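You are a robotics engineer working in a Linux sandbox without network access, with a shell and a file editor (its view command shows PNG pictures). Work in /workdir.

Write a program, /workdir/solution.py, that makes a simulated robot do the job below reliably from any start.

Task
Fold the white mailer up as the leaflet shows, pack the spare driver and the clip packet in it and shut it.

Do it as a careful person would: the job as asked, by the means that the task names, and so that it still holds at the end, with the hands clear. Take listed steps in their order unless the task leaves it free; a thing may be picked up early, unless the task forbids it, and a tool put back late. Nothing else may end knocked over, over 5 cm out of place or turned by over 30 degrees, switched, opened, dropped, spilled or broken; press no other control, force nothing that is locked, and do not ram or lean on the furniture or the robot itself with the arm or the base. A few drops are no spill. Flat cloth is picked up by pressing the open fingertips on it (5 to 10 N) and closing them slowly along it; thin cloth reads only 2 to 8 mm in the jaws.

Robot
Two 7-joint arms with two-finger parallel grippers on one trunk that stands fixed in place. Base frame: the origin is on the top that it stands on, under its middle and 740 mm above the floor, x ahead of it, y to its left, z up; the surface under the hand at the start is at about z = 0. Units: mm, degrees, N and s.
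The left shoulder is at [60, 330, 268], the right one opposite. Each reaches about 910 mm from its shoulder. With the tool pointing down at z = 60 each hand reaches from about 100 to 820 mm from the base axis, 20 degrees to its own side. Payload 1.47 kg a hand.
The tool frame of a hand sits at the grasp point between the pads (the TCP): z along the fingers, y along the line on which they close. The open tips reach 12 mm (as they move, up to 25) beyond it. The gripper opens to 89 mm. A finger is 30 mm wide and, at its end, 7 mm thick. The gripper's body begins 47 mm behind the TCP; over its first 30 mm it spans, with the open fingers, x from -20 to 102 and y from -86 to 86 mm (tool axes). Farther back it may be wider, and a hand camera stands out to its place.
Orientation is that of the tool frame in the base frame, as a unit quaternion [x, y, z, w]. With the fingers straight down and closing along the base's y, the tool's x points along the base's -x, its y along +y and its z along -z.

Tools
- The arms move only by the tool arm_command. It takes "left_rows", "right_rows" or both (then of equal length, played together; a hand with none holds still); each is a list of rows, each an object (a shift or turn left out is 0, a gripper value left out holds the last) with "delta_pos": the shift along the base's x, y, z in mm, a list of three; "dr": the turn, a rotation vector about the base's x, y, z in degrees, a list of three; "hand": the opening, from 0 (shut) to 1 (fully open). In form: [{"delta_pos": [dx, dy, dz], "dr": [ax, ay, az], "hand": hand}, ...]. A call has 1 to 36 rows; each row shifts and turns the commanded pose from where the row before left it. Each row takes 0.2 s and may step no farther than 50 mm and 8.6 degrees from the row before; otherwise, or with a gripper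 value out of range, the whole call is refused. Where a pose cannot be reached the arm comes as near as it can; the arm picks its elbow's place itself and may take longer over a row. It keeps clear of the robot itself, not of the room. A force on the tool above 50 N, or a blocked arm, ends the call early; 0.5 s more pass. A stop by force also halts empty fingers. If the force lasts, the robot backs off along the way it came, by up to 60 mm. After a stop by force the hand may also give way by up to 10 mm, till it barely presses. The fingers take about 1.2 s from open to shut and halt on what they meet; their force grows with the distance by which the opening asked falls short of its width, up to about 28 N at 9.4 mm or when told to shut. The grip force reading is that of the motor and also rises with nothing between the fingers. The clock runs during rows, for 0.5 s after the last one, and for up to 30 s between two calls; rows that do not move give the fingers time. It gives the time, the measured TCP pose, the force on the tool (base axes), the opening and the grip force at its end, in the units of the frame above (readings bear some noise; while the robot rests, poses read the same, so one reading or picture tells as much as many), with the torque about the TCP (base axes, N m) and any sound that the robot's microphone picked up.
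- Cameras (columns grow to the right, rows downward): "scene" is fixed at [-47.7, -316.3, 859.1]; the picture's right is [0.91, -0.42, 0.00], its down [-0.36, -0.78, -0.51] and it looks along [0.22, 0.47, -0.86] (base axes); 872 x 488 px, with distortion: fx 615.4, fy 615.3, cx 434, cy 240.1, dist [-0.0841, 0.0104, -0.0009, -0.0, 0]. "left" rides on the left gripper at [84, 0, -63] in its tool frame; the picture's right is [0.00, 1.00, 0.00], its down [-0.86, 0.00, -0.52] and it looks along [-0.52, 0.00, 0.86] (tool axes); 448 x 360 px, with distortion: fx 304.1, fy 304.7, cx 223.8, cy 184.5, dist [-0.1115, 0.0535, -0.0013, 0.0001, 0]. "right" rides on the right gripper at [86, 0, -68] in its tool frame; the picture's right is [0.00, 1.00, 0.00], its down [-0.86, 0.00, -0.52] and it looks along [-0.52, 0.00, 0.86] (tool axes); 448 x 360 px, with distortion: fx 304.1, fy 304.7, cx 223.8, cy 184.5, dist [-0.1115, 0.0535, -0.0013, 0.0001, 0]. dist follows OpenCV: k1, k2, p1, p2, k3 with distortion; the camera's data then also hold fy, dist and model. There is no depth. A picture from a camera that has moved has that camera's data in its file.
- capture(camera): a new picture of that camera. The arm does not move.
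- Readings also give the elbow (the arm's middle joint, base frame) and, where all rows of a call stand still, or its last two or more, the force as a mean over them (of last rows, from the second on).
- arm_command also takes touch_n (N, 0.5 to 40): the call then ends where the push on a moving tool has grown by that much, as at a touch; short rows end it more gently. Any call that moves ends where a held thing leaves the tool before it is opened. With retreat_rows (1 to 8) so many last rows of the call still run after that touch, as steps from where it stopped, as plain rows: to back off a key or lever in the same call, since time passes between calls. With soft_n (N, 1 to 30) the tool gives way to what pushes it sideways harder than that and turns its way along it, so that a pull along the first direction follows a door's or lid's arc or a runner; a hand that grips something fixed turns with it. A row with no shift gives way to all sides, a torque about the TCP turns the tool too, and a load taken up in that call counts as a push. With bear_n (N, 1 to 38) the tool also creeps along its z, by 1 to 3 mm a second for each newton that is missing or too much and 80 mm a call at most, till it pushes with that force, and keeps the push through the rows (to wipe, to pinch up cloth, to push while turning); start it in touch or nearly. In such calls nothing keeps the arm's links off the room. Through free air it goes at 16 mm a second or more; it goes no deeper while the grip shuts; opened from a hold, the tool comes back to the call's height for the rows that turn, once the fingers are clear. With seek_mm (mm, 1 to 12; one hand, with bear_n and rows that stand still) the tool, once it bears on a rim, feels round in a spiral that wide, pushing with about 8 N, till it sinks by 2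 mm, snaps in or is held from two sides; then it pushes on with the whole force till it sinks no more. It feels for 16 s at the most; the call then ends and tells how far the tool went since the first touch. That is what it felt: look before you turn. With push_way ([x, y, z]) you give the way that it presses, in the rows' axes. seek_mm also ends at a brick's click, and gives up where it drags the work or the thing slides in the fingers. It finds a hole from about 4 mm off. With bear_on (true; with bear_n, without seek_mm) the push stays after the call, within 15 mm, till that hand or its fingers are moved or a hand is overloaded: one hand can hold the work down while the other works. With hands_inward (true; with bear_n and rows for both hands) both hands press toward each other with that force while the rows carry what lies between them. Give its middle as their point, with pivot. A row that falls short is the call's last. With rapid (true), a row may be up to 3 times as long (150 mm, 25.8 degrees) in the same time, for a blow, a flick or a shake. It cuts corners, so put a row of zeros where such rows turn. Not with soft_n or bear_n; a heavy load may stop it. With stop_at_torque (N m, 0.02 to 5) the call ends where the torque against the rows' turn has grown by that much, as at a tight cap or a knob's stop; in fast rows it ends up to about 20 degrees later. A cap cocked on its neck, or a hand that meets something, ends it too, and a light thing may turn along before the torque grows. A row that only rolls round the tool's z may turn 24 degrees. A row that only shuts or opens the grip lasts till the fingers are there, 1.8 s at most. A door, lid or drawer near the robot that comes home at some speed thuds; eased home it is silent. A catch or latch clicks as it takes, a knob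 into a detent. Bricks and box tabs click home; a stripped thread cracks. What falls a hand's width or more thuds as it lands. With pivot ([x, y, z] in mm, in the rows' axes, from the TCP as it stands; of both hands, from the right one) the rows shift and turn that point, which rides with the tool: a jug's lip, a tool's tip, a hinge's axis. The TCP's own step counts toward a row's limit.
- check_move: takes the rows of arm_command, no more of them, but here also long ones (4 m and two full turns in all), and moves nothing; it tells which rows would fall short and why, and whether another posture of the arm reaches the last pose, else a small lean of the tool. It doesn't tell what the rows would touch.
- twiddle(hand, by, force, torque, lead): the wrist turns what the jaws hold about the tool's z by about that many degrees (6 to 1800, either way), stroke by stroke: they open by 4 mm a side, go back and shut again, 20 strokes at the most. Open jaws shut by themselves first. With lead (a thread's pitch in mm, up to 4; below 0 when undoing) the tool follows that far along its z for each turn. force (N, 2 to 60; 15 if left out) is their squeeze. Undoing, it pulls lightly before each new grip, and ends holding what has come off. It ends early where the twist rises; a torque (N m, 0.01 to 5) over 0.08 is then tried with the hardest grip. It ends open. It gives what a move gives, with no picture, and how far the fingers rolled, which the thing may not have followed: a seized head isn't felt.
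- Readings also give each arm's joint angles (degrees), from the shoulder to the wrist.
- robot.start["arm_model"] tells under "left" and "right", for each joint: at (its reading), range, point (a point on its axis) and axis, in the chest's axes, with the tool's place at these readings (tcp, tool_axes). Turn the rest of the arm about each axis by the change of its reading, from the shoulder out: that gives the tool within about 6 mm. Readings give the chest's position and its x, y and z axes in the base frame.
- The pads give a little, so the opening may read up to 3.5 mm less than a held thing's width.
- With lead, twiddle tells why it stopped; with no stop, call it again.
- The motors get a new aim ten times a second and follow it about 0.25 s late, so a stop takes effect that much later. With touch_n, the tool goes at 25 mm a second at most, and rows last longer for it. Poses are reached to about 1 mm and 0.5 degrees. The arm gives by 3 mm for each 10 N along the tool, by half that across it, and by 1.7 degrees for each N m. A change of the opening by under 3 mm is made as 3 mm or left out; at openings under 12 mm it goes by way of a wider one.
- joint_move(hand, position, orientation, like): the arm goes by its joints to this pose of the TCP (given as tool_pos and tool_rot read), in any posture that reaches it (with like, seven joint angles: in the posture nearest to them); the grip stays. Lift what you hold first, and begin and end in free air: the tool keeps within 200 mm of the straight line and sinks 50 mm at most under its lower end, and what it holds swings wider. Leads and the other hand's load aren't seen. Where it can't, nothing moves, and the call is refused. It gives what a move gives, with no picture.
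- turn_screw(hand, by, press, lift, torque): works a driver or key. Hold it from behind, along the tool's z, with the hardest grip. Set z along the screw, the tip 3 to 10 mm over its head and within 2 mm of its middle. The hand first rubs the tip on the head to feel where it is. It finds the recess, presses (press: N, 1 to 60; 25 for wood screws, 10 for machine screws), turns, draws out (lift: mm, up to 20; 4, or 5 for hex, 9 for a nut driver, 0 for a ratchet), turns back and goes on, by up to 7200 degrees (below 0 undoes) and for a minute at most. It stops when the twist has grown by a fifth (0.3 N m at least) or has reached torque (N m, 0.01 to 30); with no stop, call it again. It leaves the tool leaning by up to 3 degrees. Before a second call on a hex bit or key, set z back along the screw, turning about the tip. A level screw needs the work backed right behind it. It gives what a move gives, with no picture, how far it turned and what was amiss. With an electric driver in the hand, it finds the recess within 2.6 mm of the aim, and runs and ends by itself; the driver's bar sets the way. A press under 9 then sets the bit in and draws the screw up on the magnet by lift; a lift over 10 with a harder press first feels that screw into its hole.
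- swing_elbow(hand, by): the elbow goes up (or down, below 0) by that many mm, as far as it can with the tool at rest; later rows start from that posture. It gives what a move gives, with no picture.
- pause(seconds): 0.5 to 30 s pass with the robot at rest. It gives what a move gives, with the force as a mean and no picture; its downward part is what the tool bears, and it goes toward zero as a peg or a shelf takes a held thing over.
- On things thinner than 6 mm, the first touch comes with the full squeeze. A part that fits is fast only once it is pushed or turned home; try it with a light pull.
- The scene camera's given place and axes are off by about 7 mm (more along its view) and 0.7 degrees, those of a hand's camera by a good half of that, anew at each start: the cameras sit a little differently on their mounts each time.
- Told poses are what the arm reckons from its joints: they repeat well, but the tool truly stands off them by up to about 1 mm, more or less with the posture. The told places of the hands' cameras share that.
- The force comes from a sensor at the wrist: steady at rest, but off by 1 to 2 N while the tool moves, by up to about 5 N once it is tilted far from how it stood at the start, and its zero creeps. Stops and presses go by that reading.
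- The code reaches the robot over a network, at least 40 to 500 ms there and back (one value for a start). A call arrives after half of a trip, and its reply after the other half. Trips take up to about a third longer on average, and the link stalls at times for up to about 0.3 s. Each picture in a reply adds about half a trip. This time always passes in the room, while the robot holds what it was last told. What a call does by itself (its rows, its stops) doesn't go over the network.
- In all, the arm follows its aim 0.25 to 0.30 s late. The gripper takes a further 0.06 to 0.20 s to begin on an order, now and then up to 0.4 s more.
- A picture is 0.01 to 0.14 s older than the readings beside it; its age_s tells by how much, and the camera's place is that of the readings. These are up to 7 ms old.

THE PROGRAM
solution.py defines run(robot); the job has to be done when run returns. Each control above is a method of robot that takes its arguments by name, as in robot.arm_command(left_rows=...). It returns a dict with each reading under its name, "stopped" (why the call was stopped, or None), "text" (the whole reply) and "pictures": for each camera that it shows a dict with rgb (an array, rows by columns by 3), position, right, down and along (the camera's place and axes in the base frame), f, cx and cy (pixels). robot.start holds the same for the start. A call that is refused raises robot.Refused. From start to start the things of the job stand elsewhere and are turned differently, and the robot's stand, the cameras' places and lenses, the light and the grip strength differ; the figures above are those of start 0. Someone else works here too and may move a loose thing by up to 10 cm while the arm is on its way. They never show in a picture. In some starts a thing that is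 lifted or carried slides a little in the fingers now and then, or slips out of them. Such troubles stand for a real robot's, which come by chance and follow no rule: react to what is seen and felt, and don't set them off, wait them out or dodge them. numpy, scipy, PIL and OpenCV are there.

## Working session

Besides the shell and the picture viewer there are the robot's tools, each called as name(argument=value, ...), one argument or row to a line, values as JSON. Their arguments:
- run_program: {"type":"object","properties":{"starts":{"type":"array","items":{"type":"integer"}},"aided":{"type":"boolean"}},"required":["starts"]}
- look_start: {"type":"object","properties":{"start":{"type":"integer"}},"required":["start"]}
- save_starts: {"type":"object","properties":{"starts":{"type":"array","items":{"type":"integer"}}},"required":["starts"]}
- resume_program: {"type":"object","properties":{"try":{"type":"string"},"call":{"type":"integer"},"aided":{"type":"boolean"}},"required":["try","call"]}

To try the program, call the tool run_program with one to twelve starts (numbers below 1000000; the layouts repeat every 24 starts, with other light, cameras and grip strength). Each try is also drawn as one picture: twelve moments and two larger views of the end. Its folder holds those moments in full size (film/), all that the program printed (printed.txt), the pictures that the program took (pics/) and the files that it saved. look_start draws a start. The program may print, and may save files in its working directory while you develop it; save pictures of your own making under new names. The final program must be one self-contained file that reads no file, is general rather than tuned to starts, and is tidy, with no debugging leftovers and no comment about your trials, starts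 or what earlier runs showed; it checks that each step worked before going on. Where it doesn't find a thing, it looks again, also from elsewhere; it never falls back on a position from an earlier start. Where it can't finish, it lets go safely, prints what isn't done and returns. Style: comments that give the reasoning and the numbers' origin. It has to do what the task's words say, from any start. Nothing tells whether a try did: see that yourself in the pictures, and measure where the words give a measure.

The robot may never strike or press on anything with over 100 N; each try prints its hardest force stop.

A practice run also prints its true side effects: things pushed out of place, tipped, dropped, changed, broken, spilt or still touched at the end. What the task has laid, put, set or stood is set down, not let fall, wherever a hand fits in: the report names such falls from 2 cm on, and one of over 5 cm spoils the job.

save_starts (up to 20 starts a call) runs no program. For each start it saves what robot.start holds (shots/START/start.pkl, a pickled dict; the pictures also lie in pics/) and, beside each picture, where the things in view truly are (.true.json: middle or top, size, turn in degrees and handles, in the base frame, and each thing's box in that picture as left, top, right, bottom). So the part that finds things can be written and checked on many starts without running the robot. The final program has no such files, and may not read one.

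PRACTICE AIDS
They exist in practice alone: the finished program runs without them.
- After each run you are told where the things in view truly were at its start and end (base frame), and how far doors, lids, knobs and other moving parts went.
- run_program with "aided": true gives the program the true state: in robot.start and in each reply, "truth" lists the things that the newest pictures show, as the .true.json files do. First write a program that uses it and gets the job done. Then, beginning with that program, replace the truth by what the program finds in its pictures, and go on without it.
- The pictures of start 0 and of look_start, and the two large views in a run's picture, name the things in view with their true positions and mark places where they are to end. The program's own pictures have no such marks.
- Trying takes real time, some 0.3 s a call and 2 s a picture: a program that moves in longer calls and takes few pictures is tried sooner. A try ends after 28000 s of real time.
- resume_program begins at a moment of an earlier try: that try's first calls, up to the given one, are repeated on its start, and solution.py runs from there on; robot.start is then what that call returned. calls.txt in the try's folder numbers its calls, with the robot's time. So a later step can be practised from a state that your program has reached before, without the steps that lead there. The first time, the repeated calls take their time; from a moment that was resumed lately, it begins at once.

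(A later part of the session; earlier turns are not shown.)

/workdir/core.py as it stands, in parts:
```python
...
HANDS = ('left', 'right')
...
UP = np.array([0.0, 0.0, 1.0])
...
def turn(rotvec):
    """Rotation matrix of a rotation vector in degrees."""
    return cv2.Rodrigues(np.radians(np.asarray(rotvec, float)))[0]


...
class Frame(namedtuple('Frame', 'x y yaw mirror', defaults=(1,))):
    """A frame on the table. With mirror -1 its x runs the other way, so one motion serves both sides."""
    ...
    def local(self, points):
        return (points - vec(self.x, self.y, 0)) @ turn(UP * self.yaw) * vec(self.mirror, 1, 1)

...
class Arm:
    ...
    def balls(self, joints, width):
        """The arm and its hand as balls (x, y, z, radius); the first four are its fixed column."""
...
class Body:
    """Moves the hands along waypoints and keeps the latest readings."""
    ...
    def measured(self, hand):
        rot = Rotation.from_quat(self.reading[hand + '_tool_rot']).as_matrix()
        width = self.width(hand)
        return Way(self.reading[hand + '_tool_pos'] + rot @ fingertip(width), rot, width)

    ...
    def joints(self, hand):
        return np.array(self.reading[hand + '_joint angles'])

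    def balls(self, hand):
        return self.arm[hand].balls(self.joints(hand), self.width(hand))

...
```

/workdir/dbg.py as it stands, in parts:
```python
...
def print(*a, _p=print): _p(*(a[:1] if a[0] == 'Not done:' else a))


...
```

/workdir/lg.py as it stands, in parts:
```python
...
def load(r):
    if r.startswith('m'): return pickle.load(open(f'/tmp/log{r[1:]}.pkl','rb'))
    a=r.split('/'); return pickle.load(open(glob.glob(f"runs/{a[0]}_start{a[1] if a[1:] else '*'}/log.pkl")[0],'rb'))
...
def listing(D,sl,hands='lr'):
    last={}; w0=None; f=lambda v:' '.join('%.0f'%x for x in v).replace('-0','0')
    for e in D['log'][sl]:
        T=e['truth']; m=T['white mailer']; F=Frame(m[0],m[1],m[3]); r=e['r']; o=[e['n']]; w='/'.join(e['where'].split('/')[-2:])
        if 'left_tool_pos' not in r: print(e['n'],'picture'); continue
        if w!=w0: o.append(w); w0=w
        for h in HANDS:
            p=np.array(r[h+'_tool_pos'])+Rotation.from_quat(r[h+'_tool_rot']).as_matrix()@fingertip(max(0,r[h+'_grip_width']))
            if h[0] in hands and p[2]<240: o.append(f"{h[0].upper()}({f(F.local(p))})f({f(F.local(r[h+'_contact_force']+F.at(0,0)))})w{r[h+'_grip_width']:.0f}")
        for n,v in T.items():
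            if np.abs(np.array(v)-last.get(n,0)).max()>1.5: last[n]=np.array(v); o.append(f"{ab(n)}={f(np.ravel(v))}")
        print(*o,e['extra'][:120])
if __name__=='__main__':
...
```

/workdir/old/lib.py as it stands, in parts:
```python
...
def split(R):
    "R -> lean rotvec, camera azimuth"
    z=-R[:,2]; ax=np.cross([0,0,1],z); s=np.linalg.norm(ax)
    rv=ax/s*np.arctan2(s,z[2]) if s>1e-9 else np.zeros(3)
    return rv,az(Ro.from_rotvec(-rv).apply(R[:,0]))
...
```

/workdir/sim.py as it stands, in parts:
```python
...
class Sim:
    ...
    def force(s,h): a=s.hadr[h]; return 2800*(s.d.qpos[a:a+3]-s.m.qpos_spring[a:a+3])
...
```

run_program(
  starts=[38,42,24,25,26,29,31,32,35,45],
  aided=true,
)

```text
start 38: the program ran to its end; ended at 72 s after 24 calls; force stops 0; side effects: none; picture: runs/040_start38/film.png
truly, at the start (base frame, mm): white mailer middle [3.0, 166.0, 2.0], turned -112.0 degrees; spare driver middle [162.0, 438.0, 11.0], turned 154.0 degrees; white mailer inside top [7.0, 165.0, 3.0], turned -112.0 degrees; clip packet middle [10.0, -179.0, 9.0], turned 3.0 degrees; leaflet middle [412.0, 272.0, 133.0], turned -77.0 degrees; white mailer tuck flap middle [221.0, 79.0, 2.0], turned to -0.0 degrees (shut 90.0, open 0.0); white mailer lid middle [151.0, 107.0, 2.0], turned to -0.0 degrees (shut 90.0, open 0.0); white mailer left lid wing middle [186.0, 195.0, 2.0], turned to 0.0 degrees (shut 90.0, open 0.0); white mailer right lid wing middle [116.0, 19.0, 2.0], turned to 0.0 degrees (shut 90.0, open 0.0)
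truly, at the end (base frame, mm): white mailer middle [3.0, 166.0, 2.0], turned -112.0 degrees; spare driver middle [162.0, 438.0, 11.0], turned 154.0 degrees; white mailer inside top [7.0, 165.0, 3.0], turned -112.0 degrees; clip packet middle [10.0, -179.0, 9.0], turned 3.0 degrees; leaflet middle [412.0, 272.0, 133.0], turned -77.0 degrees; white mailer left lid wing middle [186.0, 195.0, 2.0], turned to 0.0 degrees (shut 90.0, open 0.0); white mailer left back ear middle [114.0, 231.0, 2.0], turned to 0.0 degrees (shut 90.0, open 0.0); white mailer tuck flap middle [221.0, 79.0, 2.0], turned to -0.0 degrees (shut 90.0, open 0.0); white mailer left outer wall middle [46.0, 273.0, 2.0], turned to -0.0 degrees (shut 90.0, open 0.0); white mailer lid middle [151.0, 107.0, 2.0], turned to -0.0 degrees (shut 90.0, open 0.0); white mailer back wall middle [78.0, 136.0, 2.0], turned to -0.0 degrees (shut 90.0, open 0.0)
truly, parts that move: white mailer tuck flap turns from 90 (shut) to 0 (open) degrees: -0 at the start, -0 to -0 on the way, -0 at the end; white mailer lid turns from 90 (shut) to 0 (open) degrees: -0 at the start, -0 to -0 on the way, -0 at the end; white mailer left lid wing turns from 90 (shut) to 0 (open) degrees: 0 at the start, 0 to 0 on the way, 0 at the end; white mailer right lid wing turns from 90 (shut) to 0 (open) degrees: 0 at the start, 0 to 0 on the way, 0 at the end; white mailer back wall turns from 90 (shut) to 0 (open) degrees: -0 at the start, -0 to -0 on the way, -0 at the end; white mailer right back ear turns from 90 (shut) to 0 (open) degrees: 0 at the start, 0 to 0 on the way, 0 at the end; white mailer left back ear turns from 90 (shut) to 0 (open) degrees: 0 at the start, 0 to 0 on the way, 0 at the end; white mailer right outer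 wall turns from 90 (shut) to 0 (open) degrees: -0 at the start, -0 to -0 on the way, -0 at the end
0 #23 42s (3 166 -112)
Could not find the things: there is no room to fold the mailer.
Not done:
end #24 42s (3 166 -112) 135

start 42: the program ran to its end; ended at 66 s after 25 calls; force stops 0; side effects: none; picture: runs/040_start42/film.png
truly, at the start (base frame, mm): white mailer middle [21.0, 174.0, 2.0], turned -107.0 degrees; spare driver middle [150.0, 465.0, 11.0], turned 75.0 degrees; clip packet middle [187.0, -109.0, 9.0], turned 120.0 degrees; leaflet middle [424.0, 259.0, 133.0], turned -92.0 degrees; white mailer tuck flap middle [246.0, 107.0, 2.0], turned to -0.0 degrees (shut 90.0, open 0.0); white mailer lid middle [174.0, 129.0, 2.0], turned to -0.0 degrees (shut 90.0, open 0.0); white mailer right lid wing middle [146.0, 38.0, 2.0], turned to 0.0 degrees (shut 90.0, open 0.0)
truly, at the end (base frame, mm): white mailer middle [21.0, 174.0, 2.0], turned -107.0 degrees; clip packet middle [187.0, -109.0, 9.0], turned 120.0 degrees; leaflet middle [424.0, 259.0, 133.0], turned -92.0 degrees; white mailer left lid wing middle [201.0, 220.0, 2.0], turned to 0.0 degrees (shut 90.0, open 0.0); white mailer tuck flap middle [246.0, 107.0, 2.0], turned to -0.0 degrees (shut 90.0, open 0.0); white mailer lid middle [174.0, 129.0, 2.0], turned to -0.0 degrees (shut 90.0, open 0.0); white mailer left outer wall middle [54.0, 285.0, 2.0], turned to -0.0 degrees (shut 90.0, open 0.0)
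truly, parts that move: white mailer tuck flap turns from 90 (shut) to 0 (open) degrees: -0 at the start, -0 to -0 on the way, -0 at the end; white mailer lid turns from 90 (shut) to 0 (open) degrees: -0 at the start, -0 to -0 on the way, -0 at the end; white mailer right lid wing turns from 90 (shut) to 0 (open) degrees: 0 at the start, 0 to 0 on the way, 0 at the end; white mailer left lid wing turns from 90 (shut) to 0 (open) degrees: 0 at the start, 0 to 0 on the way, 0 at the end; white mailer left inner wall turns from 90 (shut) to 0 (open) degrees: -0 at the start, -0 to -0 on the way, -0 at the end; white mailer back wall turns from 90 (shut) to 0 (open) degrees: -0 at the start, -0 to -0 on the way, -0 at the end; white mailer right inner wall turns from 90 (shut) to 0 (open) degrees: -0 at the start, -0 to -0 on the way, -0 at the end; white mailer right back ear turns from 90 (shut) to 0 (open) degrees: 0 at the start, 0 to 0 on the way, 0 at the end
0 #24 40s (21 174 -107)
Could not find the things: there is no room to fold the mailer.
Not done:
end #25 40s (21 174 -107) 114

start 24: the program ran to its end; ended at 96 s after 57 calls; force stops 0; side effects: none; picture: runs/040_start24/film.png
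truly, at the start (base frame, mm): white mailer middle [70.0, 152.0, 2.0], turned -85.0 degrees; spare driver middle [203.0, 370.0, 11.0], turned -82.0 degrees; clip packet middle [217.0, -117.0, 9.0], turned -59.0 degrees; leaflet middle [486.0, 128.0, 133.0], turned -81.0 degrees; white mailer tuck flap middle [304.0, 173.0, 2.0], turned to -0.0 degrees (shut 90.0, open 0.0); white mailer right lid wing middle [237.0, 72.0, 2.0], turned to 0.0 degrees (shut 90.0, open 0.0); white mailer lid middle [229.0, 167.0, 2.0], turned to -0.0 degrees (shut 90.0, open 0.0)
truly, at the end (base frame, mm): white mailer middle [70.0, 152.0, 2.0], turned -85.0 degrees; spare driver middle [300.0, 399.0, 11.0], turned -180.0 degrees; clip packet middle [214.0, -119.0, 9.0], turned -59.0 degrees; white mailer left lid wing middle [220.0, 261.0, 2.0], turned to 0.0 degrees (shut 90.0, open 0.0); leaflet middle [486.0, 128.0, 133.0], turned -81.0 degrees; white mailer tuck flap middle [304.0, 173.0, 2.0], turned to -0.0 degrees (shut 90.0, open 0.0); white mailer lid middle [229.0, 167.0, 2.0], turned to -0.0 degrees (shut 90.0, open 0.0); white mailer left back ear middle [139.0, 260.0, 2.0], turned to 0.0 degrees (shut 90.0, open 0.0); white mailer back wall middle [150.0, 159.0, 2.0], turned to -0.0 degrees (shut 90.0, open 0.0); white mailer left outer wall middle [60.0, 267.0, 2.0], turned to -0.0 degrees (shut 90.0, open 0.0); white mailer right lid wing middle [237.0, 72.0, 2.0], turned to 0.0 degrees (shut 90.0, open 0.0); white mailer right back ear middle [158.0, 58.0, 2.0], turned to 0.0 degrees (shut 90.0, open 0.0)
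truly, parts that move: white mailer tuck flap turns from 90 (shut) to 0 (open) degrees: -0 at the start, -0 to -0 on the way, -0 at the end; white mailer right lid wing turns from 90 (shut) to 0 (open) degrees: 0 at the start, 0 to 0 on the way, 0 at the end; white mailer lid turns from 90 (shut) to 0 (open) degrees: -0 at the start, -0 to -0 on the way, -0 at the end; white mailer left lid wing turns from 90 (shut) to 0 (open) degrees: 0 at the start, 0 to 0 on the way, 0 at the end; white mailer right inner wall turns from 90 (shut) to 0 (open) degrees: -0 at the start, -0 to -0 on the way, -0 at the end; white mailer right back ear turns from 90 (shut) to 0 (open) degrees: 0 at the start, 0 to 0 on the way, 0 at the end; white mailer right wall top turns from 90 (shut) to 0 (open) degrees: -0 at the start, -0 to -0 on the way, -0 at the end; white mailer right outer wall turns from 90 (shut) to 0 (open) degrees: -0 at the start, -0 to -0 on the way, -0 at the end
0 #22 37s (70 152 -85) plan [295   0 -90] [145. -50. -90.] -1 -1
1 #50 87s (70 152 -85)
Could not draw the blank out: it found no way there; nothing moved.
Not done:
end #56 96s (70 152 -85) 141

start 25: the program ran to its end; ended at 125 s after 79 calls; force stops 0; side effects: none; picture: runs/040_start25/film.png
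truly, at the start (base frame, mm): white mailer middle [65.0, -166.0, 2.0], turned -73.0 degrees; spare driver middle [215.0, 92.0, 11.0], turned -110.0 degrees; white mailer inside top [69.0, -165.0, 3.0], turned -73.0 degrees; clip packet middle [149.0, -590.0, 9.0], turned 127.0 degrees; leaflet middle [499.0, -290.0, 133.0], turned -94.0 degrees; white mailer tuck flap middle [290.0, -98.0, 2.0], turned to -0.0 degrees (shut 90.0, open 0.0); white mailer lid middle [218.0, -120.0, 2.0], turned to -0.0 degrees (shut 90.0, open 0.0); white mailer left lid wing middle [190.0, -29.0, 2.0], turned to 0.0 degrees (shut 90.0, open 0.0); white mailer right lid wing middle [245.0, -211.0, 2.0], turned to 0.0 degrees (shut 90.0, open 0.0)
truly, at the end (base frame, mm): white mailer middle [66.0, -167.0, 2.0], turned -73.0 degrees; spare driver middle [320.0, 300.0, 11.0], turned -180.0 degrees; white mailer inside top [69.0, -166.0, 3.0], turned -73.0 degrees; clip packet middle [149.0, -590.0, 9.0], turned 127.0 degrees; leaflet middle [499.0, -290.0, 133.0], turned -94.0 degrees; white mailer right lid wing middle [245.0, -212.0, 2.0], turned to 0.1 degrees (shut 90.0, open 0.0); white mailer right back ear middle [170.0, -241.0, 2.0], turned to 0.1 degrees (shut 90.0, open 0.0); white mailer right inner wall middle [119.0, -343.0, 2.0], turned to -0.0 degrees (shut 90.0, open 0.0); white mailer right wall top middle [109.0, -311.0, 2.0], turned to -0.0 degrees (shut 90.0, open 0.0); white mailer right outer wall middle [99.0, -277.0, 2.0], turned to -0.0 degrees (shut 90.0, open 0.0); white mailer lid middle [218.0, -121.0, 2.0], turned to 0.0 degrees (shut 90.0, open 0.0); white mailer tuck flap middle [290.0, -100.0, 2.0], turned to -0.0 degrees (shut 90.0, open 0.0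); white mailer back wall middle [143.0, -144.0, 2.0], turned to -0.0 degrees (shut 90.0, open 0.0); white mailer right front ear middle [19.0, -287.0, 2.0], turned to -0.0 degrees (shut 90.0, open 0.0); white mailer left lid wing middle [190.0, -30.0, 2.0], turned to 0.3 degrees (shut 90.0, open 0.0)
truly, parts that move: white mailer tuck flap turns from 90 (shut) to 0 (open) degrees: -0 at the start, -0.1 to -0 on the way, -0 at the end; white mailer lid turns from 90 (shut) to 0 (open) degrees: -0 at the start, -0 to 0.1 on the way, 0 at the end; white mailer left lid wing turns from 90 (shut) to 0 (open) degrees: 0 at the start, 0 to 0.3 on the way, 0.3 at the end; white mailer right lid wing turns from 90 (shut) to 0 (open) degrees: 0 at the start, 0 to 0.1 on the way, 0.1 at the end; white mailer right inner wall turns from 90 (shut) to 0 (open) degrees: -0 at the start, -0 to -0 on the way, -0 at the end; white mailer right wall top turns from 90 (shut) to 0 (open) degrees: -0 at the start, -0 to -0 on the way, -0 at the end; white mailer back wall turns from 90 (shut) to 0 (open) degrees: -0 at the start, -0.1 to -0 on the way, -0 at the end; white mailer right back ear turns from 90 (shut) to 0 (open) degrees: 0 at the start, 0 to 0.1 on the way, 0.1 at the end
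0 #23 38s (65 -166 -73) plan [305   0 -90] [155.   0. -90.] -1 1
1 #70 110s (65 -166 -73)
Could not draw the blank out: the edge of the flap was not felt.
Not done:
end #79 125s (66 -167 -73) 178

start 26: the program ran to its end; ended at 50 s after 24 calls; force stops 0; side effects: none; picture: runs/040_start26/film.png
truly, at the start (base frame, mm): white mailer middle [63.0, 157.0, 2.0], turned -96.0 degrees; spare driver middle [256.0, 322.0, 11.0], turned 6.0 degrees; clip packet middle [75.0, -150.0, 9.0], turned -78.0 degrees; leaflet middle [511.0, 124.0, 133.0], turned -85.0 degrees; white mailer tuck flap middle [296.0, 133.0, 2.0], turned to -0.0 degrees (shut 90.0, open 0.0); white mailer right lid wing middle [212.0, 46.0, 2.0], turned to 0.0 degrees (shut 90.0, open 0.0); white mailer lid middle [222.0, 140.0, 2.0], turned to -0.0 degrees (shut 90.0, open 0.0); white mailer left lid wing middle [231.0, 235.0, 2.0], turned to 0.0 degrees (shut 90.0, open 0.0); white mailer right back ear middle [131.0, 48.0, 2.0], turned to 0.0 degrees (shut 90.0, open 0.0); white mailer back wall middle [143.0, 148.0, 2.0], turned to -0.0 degrees (shut 90.0, open 0.0)
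truly, at the end (base frame, mm): white mailer middle [63.0, 157.0, 2.0], turned -96.0 degrees; spare driver middle [256.0, 322.0, 11.0], turned 6.0 degrees; clip packet middle [75.0, -150.0, 9.0], turned -78.0 degrees; white mailer left lid wing middle [231.0, 235.0, 2.0], turned to 0.0 degrees (shut 90.0, open 0.0); white mailer left back ear middle [152.0, 249.0, 2.0], turned to 0.0 degrees (shut 90.0, open 0.0); leaflet middle [511.0, 124.0, 133.0], turned -85.0 degrees; white mailer tuck flap middle [296.0, 133.0, 2.0], turned to -0.0 degrees (shut 90.0, open 0.0); white mailer lid middle [222.0, 140.0, 2.0], turned to -0.0 degrees (shut 90.0, open 0.0); white mailer left outer wall middle [75.0, 271.0, 2.0], turned to -0.0 degrees (shut 90.0, open 0.0); white mailer back wall middle [143.0, 148.0, 2.0], turned to -0.0 degrees (shut 90.0, open 0.0); white mailer right lid wing middle [212.0, 46.0, 2.0], turned to 0.0 degrees (shut 90.0, open 0.0); white mailer left front ear middle [-5.0, 265.0, 2.0], turned to -0.0 degrees (shut 90.0, open 0.0)
truly, parts that move: white mailer tuck flap turns from 90 (shut) to 0 (open) degrees: -0 at the start, -0 to -0 on the way, -0 at the end; white mailer right lid wing turns from 90 (shut) to 0 (open) degrees: 0 at the start, 0 to 0 on the way, 0 at the end; white mailer lid turns from 90 (shut) to 0 (open) degrees: -0 at the start, -0 to -0 on the way, -0 at the end; white mailer left lid wing turns from 90 (shut) to 0 (open) degrees: 0 at the start, 0 to 0 on the way, 0 at the end; white mailer right back ear turns from 90 (shut) to 0 (open) degrees: 0 at the start, 0 to 0 on the way, 0 at the end; white mailer back wall turns from 90 (shut) to 0 (open) degrees: -0 at the start, -0 to -0 on the way, -0 at the end; white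 mailer left inner wall turns from 90 (shut) to 0 (open) degrees: -0 at the start, -0 to -0 on the way, -0 at the end; white mailer right inner wall turns from 90 (shut) to 0 (open) degrees: -0 at the start, -0 to -0 on the way, -0 at the end
0 #22 41s (63 157 -96) plan [305   0 -90] [155.   0. -90.] 1 -1
1 #22 41s (63 157 -96)
Could not draw the blank out: it found no way there; nothing moved.
Not done:
end #23 41s (63 157 -96) 83

start 29: the program ran to its end; ended at 62 s after 30 calls; force stops 0; side effects: none; picture: runs/040_start29/film.png
truly, at the start (base frame, mm): white mailer middle [173.0, 56.0, 2.0], turned -52.0 degrees; spare driver middle [195.0, 525.0, 11.0], turned 75.0 degrees; white mailer inside top [176.0, 58.0, 3.0], turned -52.0 degrees; clip packet middle [113.0, -201.0, 9.0], turned 50.0 degrees; leaflet middle [527.0, 215.0, 133.0], turned -93.0 degrees; white mailer right lid wing middle [356.0, 79.0, 2.0], turned to 0.0 degrees (shut 90.0, open 0.0); white mailer right back ear middle [297.0, 24.0, 2.0], turned to 0.0 degrees (shut 90.0, open 0.0); white mailer lid middle [298.0, 154.0, 2.0], turned to -0.0 degrees (shut 90.0, open 0.0); white mailer right wall top middle [265.0, -63.0, 2.0], turned to -0.0 degrees (shut 90.0, open 0.0); white mailer right outer wall middle [243.0, -35.0, 2.0], turned to -0.0 degrees (shut 90.0, open 0.0); white mailer right inner wall middle [286.0, -89.0, 2.0], turned to -0.0 degrees (shut 90.0, open 0.0); white mailer tuck flap middle [358.0, 200.0, 2.0], turned to -0.0 degrees (shut 90.0, open 0.0); white mailer back wall middle [236.0, 105.0, 2.0], turned to -0.0 degrees (shut 90.0, open 0.0); white mailer left lid wing middle [240.0, 228.0, 2.0], turned to 0.0 degrees (shut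 90.0, open 0.0); white mailer right front ear middle [173.0, -73.0, 2.0], turned to -0.0 degrees (shut 90.0, open 0.0); white mailer left back ear middle [173.0, 184.0, 2.0], turned to 0.0 degrees (shut 90.0, open 0.0)
truly, at the end (base frame, mm): white mailer middle [173.0, 56.0, 2.0], turned -52.0 degrees; spare driver middle [195.0, 525.0, 11.0], turned 75.0 degrees; white mailer inside top [176.0, 58.0, 3.0], turned -52.0 degrees; clip packet middle [113.0, -201.0, 9.0], turned 50.0 degrees; leaflet middle [527.0, 215.0, 133.0], turned -93.0 degrees; white mailer left lid wing middle [240.0, 228.0, 2.0], turned to 0.0 degrees (shut 90.0, open 0.0); white mailer tuck flap middle [358.0, 200.0, 2.0], turned to -0.0 degrees (shut 90.0, open 0.0); white mailer lid middle [298.0, 154.0, 2.0], turned to -0.0 degrees (shut 90.0, open 0.0); white mailer left back ear middle [173.0, 184.0, 2.0], turned to 0.0 degrees (shut 90.0, open 0.0); white mailer back wall middle [236.0, 105.0, 2.0], turned to -0.0 degrees (shut 90.0, open 0.0); white mailer right inner wall middle [286.0, -89.0, 2.0], turned to -0.0 degrees (shut 90.0, open 0.0); white mailer right lid wing middle [356.0, 79.0, 2.0], turned to 0.0 degrees (shut 90.0, open 0.0); white mailer right wall top middle [265.0, -63.0, 2.0], turned to -0.0 degrees (shut 90.0, open 0.0); white mailer left outer wall middle [102.0, 146.0, 2.0], turned to -0.0 degrees (shut 90.0, open 0.0); white mailer left wall top middle [81.0, 174.0, 2.0], turned to -0.0 degrees (shut 90.0, open 0.0); white mailer left inner wall middle [60.0, 201.0, 2.0], turned to -0.0 degrees (shut 90.0, open 0.0)
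truly, parts that move: white mailer right lid wing turns from 90 (shut) to 0 (open) degrees: 0 at the start, 0 to 0 on the way, 0 at the end; white mailer right back ear turns from 90 (shut) to 0 (open) degrees: 0 at the start, 0 to 0 on the way, 0 at the end; white mailer lid turns from 90 (shut) to 0 (open) degrees: -0 at the start, -0 to -0 on the way, -0 at the end; white mailer right wall top turns from 90 (shut) to 0 (open) degrees: -0 at the start, -0 to -0 on the way, -0 at the end; white mailer right outer wall turns from 90 (shut) to 0 (open) degrees: -0 at the start, -0 to -0 on the way, -0 at the end; white mailer right inner wall turns from 90 (shut) to 0 (open) degrees: -0 at the start, -0 to -0 on the way, -0 at the end; white mailer tuck flap turns from 90 (shut) to 0 (open) degrees: -0 at the start, -0 to -0 on the way, -0 at the end; white mailer back wall turns from 90 (shut) to 0 (open) degrees: -0 at the start, -0 to -0 on the way, -0 at the end
0 #22 40s (173 56 -52) plan [305   0 -90] [155.   0. -90.] 1 -1
1 #25 54s (173 56 -52)
Could not draw the blank out: a pose is out of reach.
Not done:
end #30 62s (173 56 -52) 95

start 31: the program ran to its end; ended at 63 s after 32 calls; force stops 0; side effects: none; picture: runs/040_start31/film.png
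truly, at the start (base frame, mm): white mailer middle [99.0, -165.0, 2.0], turned -111.0 degrees; spare driver middle [117.0, 139.0, 11.0], turned -139.0 degrees; white mailer inside top [103.0, -166.0, 3.0], turned -111.0 degrees; clip packet middle [191.0, -449.0, 9.0], turned 115.0 degrees; leaflet middle [478.0, -207.0, 133.0], turned -104.0 degrees; white mailer left lid wing middle [282.0, -134.0, 2.0], turned to 0.0 degrees (shut 90.0, open 0.0); white mailer tuck flap middle [318.0, -250.0, 2.0], turned to -0.0 degrees (shut 90.0, open 0.0); white mailer left back ear middle [210.0, -99.0, 2.0], turned to 0.0 degrees (shut 90.0, open 0.0); white mailer lid middle [248.0, -223.0, 2.0], turned to -0.0 degrees (shut 90.0, open 0.0); white mailer left inner wall middle [166.0, 6.0, 2.0], turned to -0.0 degrees (shut 90.0, open 0.0); white mailer left wall top middle [154.0, -25.0, 2.0], turned to -0.0 degrees (shut 90.0, open 0.0); white mailer left outer wall middle [141.0, -58.0, 2.0], turned to -0.0 degrees (shut 90.0, open 0.0); white mailer back wall middle [174.0, -194.0, 2.0], turned to -0.0 degrees (shut 90.0, open 0.0); white mailer right lid wing middle [213.0, -311.0, 2.0], turned to 0.0 degrees (shut 90.0, open 0.0)
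truly, at the end (base frame, mm): white mailer middle [99.0, -165.0, 2.0], turned -111.0 degrees; spare driver middle [117.0, 139.0, 11.0], turned -139.0 degrees; white mailer inside top [103.0, -166.0, 3.0], turned -111.0 degrees; clip packet middle [191.0, -449.0, 9.0], turned 115.0 degrees; leaflet middle [478.0, -207.0, 133.0], turned -104.0 degrees; white mailer tuck flap middle [318.0, -250.0, 2.0], turned to -0.0 degrees (shut 90.0, open 0.0); white mailer right lid wing middle [213.0, -311.0, 2.0], turned to 0.0 degrees (shut 90.0, open 0.0); white mailer lid middle [248.0, -223.0, 2.0], turned to -0.0 degrees (shut 90.0, open 0.0); white mailer right back ear middle [136.0, -288.0, 2.0], turned to 0.0 degrees (shut 90.0, open 0.0); white mailer back wall middle [174.0, -194.0, 2.0], turned to -0.0 degrees (shut 90.0, open 0.0); white mailer left lid wing middle [282.0, -134.0, 2.0], turned to 0.0 degrees (shut 90.0, open 0.0); white mailer left back ear middle [210.0, -99.0, 2.0], turned to 0.0 degrees (shut 90.0, open 0.0); white mailer right outer wall middle [57.0, -272.0, 2.0], turned to -0.0 degrees (shut 90.0, open 0.0); white mailer right inner wall middle [32.0, -336.0, 2.0], turned to -0.0 degrees (shut 90.0, open 0.0); white mailer left outer wall middle [141.0, -58.0, 2.0], turned to -0.0 degrees (shut 90.0, open 0.0)
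truly, parts that move: white mailer left lid wing turns from 90 (shut) to 0 (open) degrees: 0 at the start, 0 to 0 on the way, 0 at the end; white mailer tuck flap turns from 90 (shut) to 0 (open) degrees: -0 at the start, -0 to -0 on the way, -0 at the end; white mailer left back ear turns from 90 (shut) to 0 (open) degrees: 0 at the start, 0 to 0 on the way, 0 at the end; white mailer lid turns from 90 (shut) to 0 (open) degrees: -0 at the start, -0 to -0 on the way, -0 at the end; white mailer left inner wall turns from 90 (shut) to 0 (open) degrees: -0 at the start, -0 to -0 on the way, -0 at the end; white mailer left wall top turns from 90 (shut) to 0 (open) degrees: -0 at the start, -0 to -0 on the way, -0 at the end; white mailer left outer wall turns from 90 (shut) to 0 (open) degrees: -0 at the start, -0 to -0 on the way, -0 at the end; white mailer back wall turns from 90 (shut) to 0 (open) degrees: -0 at the start, -0 to -0 on the way, -0 at the end
0 #24 42s (99 -165 -111) plan [305   0 -90] [155.   0. -90.] -1 1
1 #27 55s (99 -165 -111)
Could not draw the blank out: a pose is out of reach.
Not done:
end #32 62s (99 -165 -111) 99

start 32: the program ran to its end; ended at 191 s after 112 calls; force stops 0; side effects: none; picture: runs/040_start32/film.png
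truly, at the start (base frame, mm): white mailer middle [110.0, -185.0, 2.0], turned -27.0 degrees; spare driver middle [273.0, 117.0, 11.0], turned -140.0 degrees; white mailer inside top [112.0, -182.0, 3.0], turned -27.0 degrees; clip packet middle [181.0, -511.0, 9.0], turned -83.0 degrees; leaflet middle [509.0, -15.0, 133.0], turned -89.0 degrees; white mailer right lid wing middle [267.0, -87.0, 2.0], turned to 0.0 degrees (shut 90.0, open 0.0); white mailer right back ear middle [237.0, -161.0, 2.0], turned to 0.0 degrees (shut 90.0, open 0.0); white mailer tuck flap middle [217.0, 24.0, 2.0], turned to -0.0 degrees (shut 90.0, open 0.0); white mailer right inner wall middle [274.0, -269.0, 2.0], turned to -0.0 degrees (shut 90.0, open 0.0); white mailer lid middle [183.0, -43.0, 2.0], turned to -0.0 degrees (shut 90.0, open 0.0); white mailer right wall top middle [244.0, -253.0, 2.0], turned to -0.0 degrees (shut 90.0, open 0.0); white mailer right outer wall middle [213.0, -238.0, 2.0], turned to -0.0 degrees (shut 90.0, open 0.0); white mailer back wall middle [147.0, -114.0, 2.0], turned to -0.0 degrees (shut 90.0, open 0.0); white mailer left lid wing middle [98.0, -1.0, 2.0], turned to 0.0 degrees (shut 90.0, open 0.0); white mailer right front ear middle [165.0, -302.0, 2.0], turned to -0.0 degrees (shut 90.0, open 0.0)
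truly, at the end (base frame, mm): white mailer middle [118.0, 3.0, 2.0], turned -91.0 degrees; spare driver middle [320.0, 300.0, 11.0], turned 180.0 degrees; white mailer inside top [122.0, 3.0, 3.0], turned -91.0 degrees; clip packet middle [181.0, -511.0, 9.0], turned -83.0 degrees; white mailer left lid wing middle [278.0, 96.0, 2.0], turned to 0.5 degrees (shut 90.0, open 0.0); white mailer right lid wing middle [276.0, -93.0, 2.0], turned to 0.3 degrees (shut 90.0, open 0.0); white mailer left inner wall middle [120.0, 187.0, 2.0], turned to 0.0 degrees (shut 90.0, open 0.0); white mailer right inner wall middle [116.0, -181.0, 2.0], turned to 0.0 degrees (shut 90.0, open 0.0); white mailer left back ear middle [198.0, 104.0, 2.0], turned to 0.4 degrees (shut 90.0, open 0.0); white mailer right back ear middle [196.0, -99.0, 2.0], turned to 0.4 degrees (shut 90.0, open 0.0); white mailer left wall top middle [119.0, 153.0, 2.0], turned to 0.0 degrees (shut 90.0, open 0.0); white mailer right wall top middle [117.0, -147.0, 2.0], turned to 0.0 degrees (shut 90.0, open 0.0); white mailer left outer wall middle [119.0, 118.0, 2.0], turned to -0.0 degrees (shut 90.0, open 0.0); white mailer right outer wall middle [117.0, -112.0, 2.0], turned to 0.0 degrees (shut 90.0, open 0.0); leaflet middle [509.0, -15.0, 133.0], turned -89.0 degrees; white mailer tuck flap middle [342.0, 1.0, 24.0], turned to 49.8 degrees (shut 90.0, open 0.0)
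truly, parts that move: white mailer right lid wing turns from 90 (shut) to 0 (open) degrees: 0 at the start, 0 to 0.3 on the way, 0.3 at the end; white mailer right back ear turns from 90 (shut) to 0 (open) degrees: 0 at the start, 0 to 0.4 on the way, 0.4 at the end; white mailer tuck flap turns from 90 (shut) to 0 (open) degrees: -0 at the start, -0 to 89 on the way, 49.8 at the end; white mailer right inner wall turns from 90 (shut) to 0 (open) degrees: -0 at the start, -0 to -0 on the way, 0 at the end; white mailer lid turns from 90 (shut) to 0 (open) degrees: -0 at the start, -0 to 3.2 on the way, 0.6 at the end; white mailer right wall top turns from 90 (shut) to 0 (open) degrees: -0 at the start, -0 to -0 on the way, 0 at the end; white mailer right outer wall turns from 90 (shut) to 0 (open) degrees: -0 at the start, -0 to 0.2 on the way, 0 at the end; white mailer back wall turns from 90 (shut) to 0 (open) degrees: -0 at the start, -0.2 to 0.7 on the way, 0.1 at the end
0 #24 42s (110 -185 -27) plan [305   0 -90] [155.   0. -90.] -1 1
1 #100 170s (143 3 -90) l=3 tf=86
Could not draw the blank out: a pose is out of reach.
Not done:
end #112 191s (118 3 -91) l=1 tf=50 281

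start 35: the program ran to its end; ended at 464 s after 252 calls; force stops 0; side effects: none; picture: runs/040_start35/film.png
truly, at the start (base frame, mm): white mailer middle [109.0, -110.0, 2.0], turned -95.0 degrees; spare driver middle [13.0, 226.0, 11.0], turned 70.0 degrees; white mailer inside top [113.0, -111.0, 3.0], turned -95.0 degrees; clip packet middle [112.0, -496.0, 9.0], turned -130.0 degrees; leaflet middle [505.0, -90.0, 133.0], turned -92.0 degrees; white mailer tuck flap middle [343.0, -129.0, 2.0], turned to -0.0 degrees (shut 90.0, open 0.0); white mailer left lid wing middle [275.0, -29.0, 2.0], turned to 0.0 degrees (shut 90.0, open 0.0); white mailer lid middle [268.0, -123.0, 2.0], turned to -0.0 degrees (shut 90.0, open 0.0); white mailer right lid wing middle [260.0, -218.0, 2.0], turned to 0.0 degrees (shut 90.0, open 0.0); white mailer back wall middle [190.0, -117.0, 2.0], turned to -0.0 degrees (shut 90.0, open 0.0); white mailer left back ear middle [196.0, -16.0, 2.0], turned to 0.0 degrees (shut 90.0, open 0.0); white mailer right back ear middle [180.0, -218.0, 2.0], turned to 0.0 degrees (shut 90.0, open 0.0); white mailer left outer wall middle [119.0, 4.0, 2.0], turned to -0.0 degrees (shut 90.0, open 0.0); white mailer left wall top middle [121.0, 39.0, 2.0], turned to -0.0 degrees (shut 90.0, open 0.0)
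truly, at the end (base frame, mm): white mailer middle [355.0, -71.0, 2.0], turned -97.0 degrees; spare driver middle [320.0, 298.0, 11.0], turned 90.0 degrees; white mailer inside top [359.0, -71.0, 3.0], turned -97.0 degrees; clip packet middle [160.0, -560.0, 9.0], turned -135.0 degrees; white mailer right lid wing middle [438.0, -177.0, 101.0], turned to -1.3 degrees (shut 90.0, open 0.0); white mailer right inner wall middle [332.0, -253.0, 2.0], turned to 0.3 degrees (shut 90.0, open 0.0); white mailer tuck flap middle [479.0, -87.0, 171.0], turned to 4.5 degrees (shut 90.0, open 0.0); white mailer right wall top middle [336.0, -220.0, 2.0], turned to 0.4 degrees (shut 90.0, open 0.0); white mailer right front ear middle [302.0, -145.0, 38.0], turned to 89.1 degrees (shut 90.0, open 0.0); white mailer right back ear middle [387.0, -157.0, 38.0], turned to 87.1 degrees (shut 90.0, open 0.0); white mailer right outer wall middle [341.0, -185.0, 2.0], turned to -0.0 degrees (shut 90.0, open 0.0); white mailer lid middle [450.0, -83.0, 102.0], turned to -0.4 degrees (shut 90.0, open 0.0); white mailer left inner wall middle [378.0, 111.0, 2.0], turned to 0.7 degrees (shut 90.0, open 0.0); leaflet middle [514.0, -87.0, 133.0], turned -92.0 degrees; white mailer back wall middle [417.0, -79.0, 30.0], turned to 65.5 degrees (shut 90.0, open 0.0); white mailer front wall middle [292.0, -63.0, 29.0], turned to 62.6 degrees (shut 90.0, open 0.0)
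truly, parts that move: white mailer tuck flap turns from 90 (shut) to 0 (open) degrees: -0 at the start, -35.2 to 89.9 on the way, 4.5 at the end; white mailer left lid wing turns from 90 (shut) to 0 (open) degrees: 0 at the start, 0 to 0.4 on the way, 0.3 at the end; white mailer lid turns from 90 (shut) to 0 (open) degrees: -0 at the start, -0.4 to 8.1 on the way, -0.4 at the end; white mailer right lid wing turns from 90 (shut) to 0 (open) degrees: 0 at the start, -1.4 to 0.2 on the way, -1.3 at the end; white mailer back wall turns from 90 (shut) to 0 (open) degrees: -0 at the start, -0.2 to 137.3 on the way, 65.5 at the end; white mailer left back ear turns from 90 (shut) to 0 (open) degrees: 0 at the start, -1.2 to 2.5 on the way, 2 at the end; white mailer right back ear turns from 90 (shut) to 0 (open) degrees: 0 at the start, -3.7 to 152.8 on the way, 87.1 at the end; white mailer left outer wall turns from 90 (shut) to 0 (open) degrees: -0 at the start, -0.1 to 0.5 on the way, 0.1 at the end
0 #25 48s (109 -110 -95) plan [305   0 -90] [155.   0. -90.] 1 1
1 #125 218s (149 0 -90) tf=50
2 #163 288s (303 2 -89) bw=78 tf=5
3 #209 359s (319 4 -85) bw=72 fw=68
4 #222 399s (319 4 -85) bw=60 fw=55 rbe=87 rfe=83
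5 #247 453s (361 -79 -95) bw=65 fw=63 rbe=114 rfe=150
Could not fold in the other ears: an ear stands at only 1 degrees.
Not done:
end #252 463s (355 -71 -97) rbe=87 rfe=89 631

start 45: the program ran to its end; ended at 222 s after 122 calls; force stops 0; side effects: none; picture: runs/040_start45/film.png
truly, at the start (base frame, mm): white mailer middle [136.0, 177.0, 2.0], turned -37.0 degrees; spare driver middle [139.0, 619.0, 11.0], turned -29.0 degrees; white mailer inside top [139.0, 180.0, 3.0], turned -37.0 degrees; clip packet middle [276.0, -118.0, 9.0], turned 162.0 degrees; leaflet middle [503.0, 222.0, 133.0], turned -83.0 degrees; white mailer right inner wall middle [283.0, 66.0, 2.0], turned to -0.0 degrees (shut 90.0, open 0.0); white mailer right wall top middle [256.0, 87.0, 2.0], turned to -0.0 degrees (shut 90.0, open 0.0); white mailer right outer wall middle [228.0, 108.0, 2.0], turned to -0.0 degrees (shut 90.0, open 0.0); white mailer right back ear middle [265.0, 179.0, 2.0], turned to 0.0 degrees (shut 90.0, open 0.0); white mailer right lid wing middle [308.0, 247.0, 2.0], turned to 0.0 degrees (shut 90.0, open 0.0); white mailer right front ear middle [169.0, 53.0, 2.0], turned to -0.0 degrees (shut 90.0, open 0.0); white mailer back wall middle [185.0, 241.0, 2.0], turned to -0.0 degrees (shut 90.0, open 0.0); white mailer lid middle [233.0, 304.0, 2.0], turned to -0.0 degrees (shut 90.0, open 0.0); white mailer front wall middle [88.0, 113.0, 2.0], turned to 0.0 degrees (shut 90.0, open 0.0); white mailer tuck flap middle [278.0, 364.0, 2.0], turned to -0.0 degrees (shut 90.0, open 0.0)
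truly, at the end (base frame, mm): white mailer middle [91.0, 67.0, 2.0], turned -73.0 degrees; spare driver middle [139.0, 619.0, 11.0], turned -29.0 degrees; leaflet middle [503.0, 222.0, 133.0], turned -83.0 degrees; white mailer left lid wing middle [216.0, 204.0, 2.0], turned to 1.0 degrees (shut 90.0, open 0.0); white mailer tuck flap middle [307.0, 133.0, 23.0], turned to 47.4 degrees (shut 90.0, open 0.0); white mailer lid middle [244.0, 114.0, 2.0], turned to 0.6 degrees (shut 90.0, open 0.0); white mailer left back ear middle [137.0, 187.0, 2.0], turned to 1.1 degrees (shut 90.0, open 0.0); white mailer right inner wall middle [143.0, -102.0, 22.0], turned to 37.1 degrees (shut 90.0, open 0.0); white mailer back wall middle [168.0, 91.0, 2.0], turned to 0.1 degrees (shut 90.0, open 0.0); white mailer left inner wall middle [38.0, 243.0, 2.0], turned to 0.1 degrees (shut 90.0, open 0.0); white mailer left wall top middle [48.0, 211.0, 2.0], turned to 0.2 degrees (shut 90.0, open 0.0); white mailer left outer wall middle [58.0, 177.0, 2.0], turned to -0.0 degrees (shut 90.0, open 0.0); white mailer right lid wing middle [271.0, 23.0, 2.0], turned to 0.3 degrees (shut 90.0, open 0.0); white mailer right wall top middle [135.0, -76.0, 2.0], turned to 3.0 degrees (shut 90.0, open 0.0)
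truly, parts that move: white mailer right inner wall turns from 90 (shut) to 0 (open) degrees: -0 at the start, -0 to 70 on the way, 37.1 at the end; white mailer right wall top turns from 90 (shut) to 0 (open) degrees: -0 at the start, -0 to 14 on the way, 3 at the end; white mailer right outer wall turns from 90 (shut) to 0 (open) degrees: -0 at the start, -0 to 11 on the way, -0 at the end; white mailer right back ear turns from 90 (shut) to 0 (open) degrees: 0 at the start, 0 to 0.4 on the way, 0.4 at the end; white mailer right lid wing turns from 90 (shut) to 0 (open) degrees: 0 at the start, 0 to 0.3 on the way, 0.3 at the end; white mailer right front ear turns from 90 (shut) to 0 (open) degrees: -0 at the start, -0 to -0 on the way, 0 at the end; white mailer back wall turns from 90 (shut) to 0 (open) degrees: -0 at the start, -0.1 to 0.6 on the way, 0.1 at the end; white mailer lid turns from 90 (shut) to 0 (open) degrees: -0 at the start, -0 to 3.2 on the way, 0.6 at the end
0 #24 43s (136 177 -37) plan [305   0 -90] [155.   0. -90.] 1 -1
1 #112 203s (117 74 -73) l=3 riw=38 rwt=3 tf=86
Could not draw the blank out: a pose is out of reach.
Not done:
end #122 222s (91 67 -73) tf=47 338
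```

```bash
cd /workdir && sed -i "s/e\['extra'\]\[:120\]/e['extra'][:200]/; s/    last={}; w0=None/    last={n:np.array(v) for n,v in D['log'][max(0,(sl.start or 0)-1)]['truth'].items()} if sl.start else {}; w0=None/" lg.py; python3 lg.py 040/24 45:50; echo; python3 lg.py 040/29 23:25; echo; python3 lg.py 040/31 25:27; echo;  python3 lg.py 040/32 99:101; echo; python3 lg.py 040/45 112:112; echo; python3 lg.py 040/25 58:70
```

```text
45 carry/rise L(282 120 101)f(0 0 0)w41 cp=215 -117 103 -59 0 
46 swing/swing L(282 120 99)f(0 0 0)w41 cp=215 -118 101 -59 0 
47 shift/carry L(282 120 47)f(0 0 0)w41 cp=214 -118 48 -59 0 
48 shift/set_down L(282 120 21)f(0 0 0)w41 cp=214 -118 23 -59 0 
49 set_down/touches L(283 120 7)f(0 0 1)w41 cp=214 -119 9 -59 0 stopped in row 6 (left hand): the force on the tool changed by as much as was asked; the commanded pose now lies on the row's line, as far along as the tool got
50 set_down/grip L(282 120 12)f(0 0 0)w72 

23 hover/grip 
24 swing/swing 
25 pick/travel L(165 -206 195)f(0 0 0)w72 left hand out of reach, approached as far as the arm can: row 3 (row 3: the arm would meet the other arm; short by 32.0 mm and 0.0 degrees)

25 hover/grip 
26 swing/swing 
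27 pick/travel R(-289 -93 236)f(0 0 0)w66 right hand out of reach, approached as far as the arm can: row 2 (row 2: the arm would meet the other arm; short by 35.0 mm and 0.0 degrees)

99 fetch/draw_blank L(-19 130 8)f(-1 -4 23)w0 R(4 207 33)f(-1 -3 -2)w3 tf=86 l=3 
100 hover/rise L(-24 129 200)f(0 0 0)w0 R(4 207 34)f(0 0 0)w3 left hand out of reach, approached as far as the arm can: row 6 (row 6: the arm would meet the other arm; short by 31.0 mm and 0.0 degrees)
101 let_go/grip L(-24 130 200)f(0 0 0)w16 R(4 207 34)f(0 0 0)w3 

112 hover/rise L(2 207 35)f(0 -1 1)w3 R(27 131 235)f(-1 0 0)w0 right hand out of reach, approached as far as the arm can: row 7 (row 7: the arm would meet the other arm; short by 35.0 mm and 0.0 degrees)

58 draw_blank/pry L(0 278 1)f(0 0 0)w0 R(-18 131 10)f(1 -5 23)w0 
59 pry/push L(0 278 0)f(0 0 0)w0 R(-18 131 10)f(1 -5 23)w0 
60 L(0 278 0)f(0 0 2)w0 R(-18 131 10)f(1 -5 23)w0 
61 L(0 278 0)f(-2 -1 5)w0 R(-18 131 10)f(1 -5 23)w0 
62 draw_blank/pry L(1 270 2)f(0 1 2)w0 R(-18 131 10)f(1 -5 23)w0 
63 pry/push L(1 268 3)f(0 2 3)w0 R(-18 131 10)f(1 -5 23)w0 
64 L(1 266 3)f(0 2 3)w0 R(-18 131 10)f(1 -5 23)w0 
65 L(1 265 3)f(0 2 4)w0 R(-18 131 10)f(1 -5 23)w0 
66 L(1 264 3)f(1 2 4)w0 R(-18 131 10)f(1 -5 23)w0 
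67 L(2 262 3)f(0 2 3)w0 R(-18 131 10)f(1 -5 23)w0 
68 L(2 261 3)f(0 2 3)w0 R(-18 131 10)f(1 -5 23)w0 
69 L(2 259 3)f(0 2 3)w0 R(-18 132 10)f(1 -5 23)w0 
70 L(2 257 3)f(0 2 3)w0 R(-18 132 10)f(1 -5 23)w0 
```

```bash
cd /workdir && cat > q.py <<'E'
exec(open('p.py').read())
from lg import load
B=Body(R)
def st(e):
    B.reading=e['r']; m=e['truth']['white mailer']; return Frame(m[0],m[1],m[3])
def nearest(a,b):
    d=cdist(a[:,:3],b[:,:3])-a[:,3:]-b[:,3]; i,j=np.unravel_index(d.argmin(),d.shape); return round(d.min()),int(i),int(j)
E
cat > x.py <<'E'
exec(open('q.py').read())
for s,n in((29,25),(31,27),(32,100),(45,112)):
    L=load(f'040/{s}')['log']
    for e in L[n-2:n]: st(e); print(s,nearest(B.balls('left'),B.balls('right')),B.joints('left').round(),B.joints('right').round())
for s in(25,32,35,45):
    L=load(f'040/{s}')['log']; G=[]
    for e in L:
        if 'left_tool_pos' in e['r']: st(e); G.append((*nearest(B.balls('left'),B.balls('right')),e['n']))
    print(s,sorted(G)[:6])
    k=0
    for e in L:
        if 'pry' in e['where'].split('/'):
            F=st(e); k+=1; h=min(HANDS,key=lambda h:B.force(h)[2]); w=B.measured(h); M=turn(UP*F.yaw)
            if 3<=k<=8: print('  ',e['n'],h[0],F.local(w.point),B.force(h)@M,np.degrees(w.rot[:,2]@M)[:2],F.local(np.array(e['aim'][h]))[2].round(1))
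        else: k=0
E
python3 x.py
```

```text
29 (53, 30, 3) [ 71.   3.   9. 106.  12.  62. 124.] [  0. -44.  -0. 141.  -0.  83.   0.]
29 (55, 30, 2) [ 71.   6.  10. 115.  12.  51. 122.] [  0. -44.  -0. 141.  -0.  83.   0.]
31 (54, 14, 18) [  0. -44.  -0. 141.   0.  83.  -0.] [77.  8.  2. 95.  8. 87. 37.]
31 (60, 3, 27) [  0. -44.  -0. 141.   0.  83.  -0.] [ 77.   9.   2. 100.   8.  82.  36.]
32 (15, 39, 29) [ 52.   4.   7. 153. -62.  21. -63.] [ 46.  11.   2. 135.  -0.  34. -41.]
32 (12, 28, 15) [  62.  -27.    4.  148.  -23.   52. -102.] [ 46.  11.   2. 135.  -1.  34. -40.]
45 (14, 29, 39) [ 29.  -8.   9. 159.   3.  30. 142.] [ 69.  15.  -0. 139. -56.  20. -77.]
45 (11, 15, 34) [ 29.  -8.   9. 159.   3.  30. 142.] [  67.  -13.    7.  131.  -21.   52. -112.]
25 [(50, 38, 27, 46), (69, 34, 30, 71), (72, 34, 32, 74), (77, 34, 30, 70), (77, 36, 39, 72), (78, 34, 30, 69)]
   59 l [  0.1 278.1   0.3] [0.2 0.2 0.2] [-0.   1.4] 1.0
   60 l [  0.4 278.1   0.1] [ 0.1 -0.   1.7] [0.1 1.4] 0.0
   61 l [  0.3 278.1   0.1] [-1.8 -0.6  5.2] [-0.   1.4] -1.0
   62 l [  1.1 269.7   1.6] [-0.1  1.4  1.9] [0.1 1.5] -2.0
   63 l [  1.  268.4   2.7] [0.  2.4 3.5] [0.2 1.4] 0.2
   64 l [  1.3 266.3   2.9] [0.4 2.1 3.5] [0.2 1.6] 0.2
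32 [(12, 28, 15, 100), (12, 28, 15, 101), (13, 39, 29, 98), (14, 39, 29, 97), (15, 39, 29, 99), (18, 27, 15, 102)]
   59 l [ -2.2 279.1   0.2] [ 0.3 -0.5 -0.1] [0.1 1.6] 1.0
   60 l [ -2.2 279.1   0.1] [-0.4  0.   2.8] [0.1 1.6] 0.0
   61 l [ -1.9 270.2   0.4] [ 0.4 -0.4 -0.3] [0.1 1.7] -1.0
   62 l [ -2.1 269.3   0.4] [1.6 3.  0.3] [0.1 1.7] 0.2
   63 l [ -2.1 269.    0.4] [0.8 6.6 2.1] [-0.   1.9] 0.2
   64 l [ -3.4 269.3   0.3] [1.  9.4 0.3] [-0.1  2.1] 0.2
35 [(6, 29, 28, 190), (16, 23, 17, 117), (18, 15, 18, 188), (18, 15, 18, 189), (19, 15, 18, 187), (20, 15, 18, 185)]
   78 r [ -0.9 276.9   0.3] [ 0.2 -0.3  0.7] [0.1 1.6] 1.0
   79 r [ -0.9 276.9   0.2] [ 0.8 -0.6  2.7] [0.1 1.6] 0.0
   80 r [ -0.7 269.1   0.8] [1.9 2.9 0. ] [0.1 1.8] -1.0
   81 r [ -0.8 268.8   1.7] [2.3 5.5 0.2] [0.2 1.9] 0.3
   82 r [ -0.8 268.8   1.7] [ 2.   5.8 -0.2] [0.1 2. ] 0.3
   83 r [ -0.5 268.2   2.3] [2.2 9.5 0.6] [0.1 2.3] 0.3
   181 r [  30.6 -127.4    0.5] [0.6 0.1 0.3] [ 0.1 -1.7] 1.0
   182 r [  30.3 -127.3    0.3] [ 0.8 -0.2  2.5] [-0.  -1.6] 0.0
   183 r [  30.4 -127.3    0.3] [ 0.1 -1.6  5.3] [-0.  -1.6] -1.0
   184 r [  31.1 -118.6    0.9] [ 0.8 -1.   0.3] [ 0.1 -1.7] -2.0
   185 r [  31.1 -118.2    0.7] [ 0.7 -4.3  0.7] [ 0.1 -1.9] 0.4
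   186 r [  31.1 -117.8    0.4] [ 0.8 -7.   1.4] [ 0.1 -1.9] 0.4
45 [(11, 15, 34, 112), (11, 15, 34, 113), (13, 29, 27, 70), (13, 29, 39, 109), (13, 29, 39, 110), (14, 29, 39, 111)]
   61 r [231.9  -0.5   0.7] [-0.4 -0.   0.2] [ 1.5 -0. ] 1.0
   62 r [232.   -0.4   0.3] [-0.  -0.8  2.9] [ 1.5 -0. ] 0.0
   63 r [223.7  -1.3   0.2] [1.1 0.2 0.5] [ 1.6 -0.1] -1.0
   64 r [223.3  -1.3   0.2] [ 3.9 -1.5  1.3] [ 1.7 -0.1] 0.4
   65 r [223.4  -1.3   0.3] [3.6 0.5 0.3] [ 1.8 -0. ] 0.4
   66 r [223.1  -1.3   0.3] [5.  0.8 0.2] [ 1.8 -0. ] 0.4
   98 l [ -0.1 277.8   0.3] [ 0.  -0.2  0. ] [-0.   1.4] 1.0
   99 l [  0.1 278.    0.2] [-0.3 -0.4  2.6] [-0.   1.4] 0.0
   100 l [ -0.1 269.9   0.2] [-0.2  1.  -0.2] [-0.1  1.5] -1.0
   101 l [  0.  269.6   0.7] [-1.6  4.  -0.2] [-0.   1.6] 0.3
   102 l [ -0.2 269.5   1.9] [-0.5  5.5 -0.2] [-0.1  1.8] 0.3
   103 l [ -0.1 269.1   1.5] [-2.4  8.8  0.4] [-0.  2.] 0.3
```

```bash
cd /workdir && ls runs/040_start29/film | tr '\n' ' '; python3 -c "
import cv2,glob,numpy as np
f=sorted(glob.glob('runs/040_start29/film/*'));g=sorted(glob.glob('runs/040_start31/film/*'))
a=cv2.imread(f[9]);print(a.shape, cv2.imread('runs/040_start29/film.png').shape);b=cv2.imread(g[9]); m=np.hstack([a,b]); cv2.imwrite('pics/m.png',cv2.resize(m,None,fx=1400/m.shape[1],fy=1400/m.shape[1],interpolation=cv2.INTER_AREA))"
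```

```text
00_0s.png 01_7s.png 02_14s.png 03_20s.png 04_28s.png 05_33s.png 06_40s.png 07_50s.png 08_56s.png 09_62s.png 10_62s.png 11_62s.png (400, 640, 3) (1000, 1280, 3)
```

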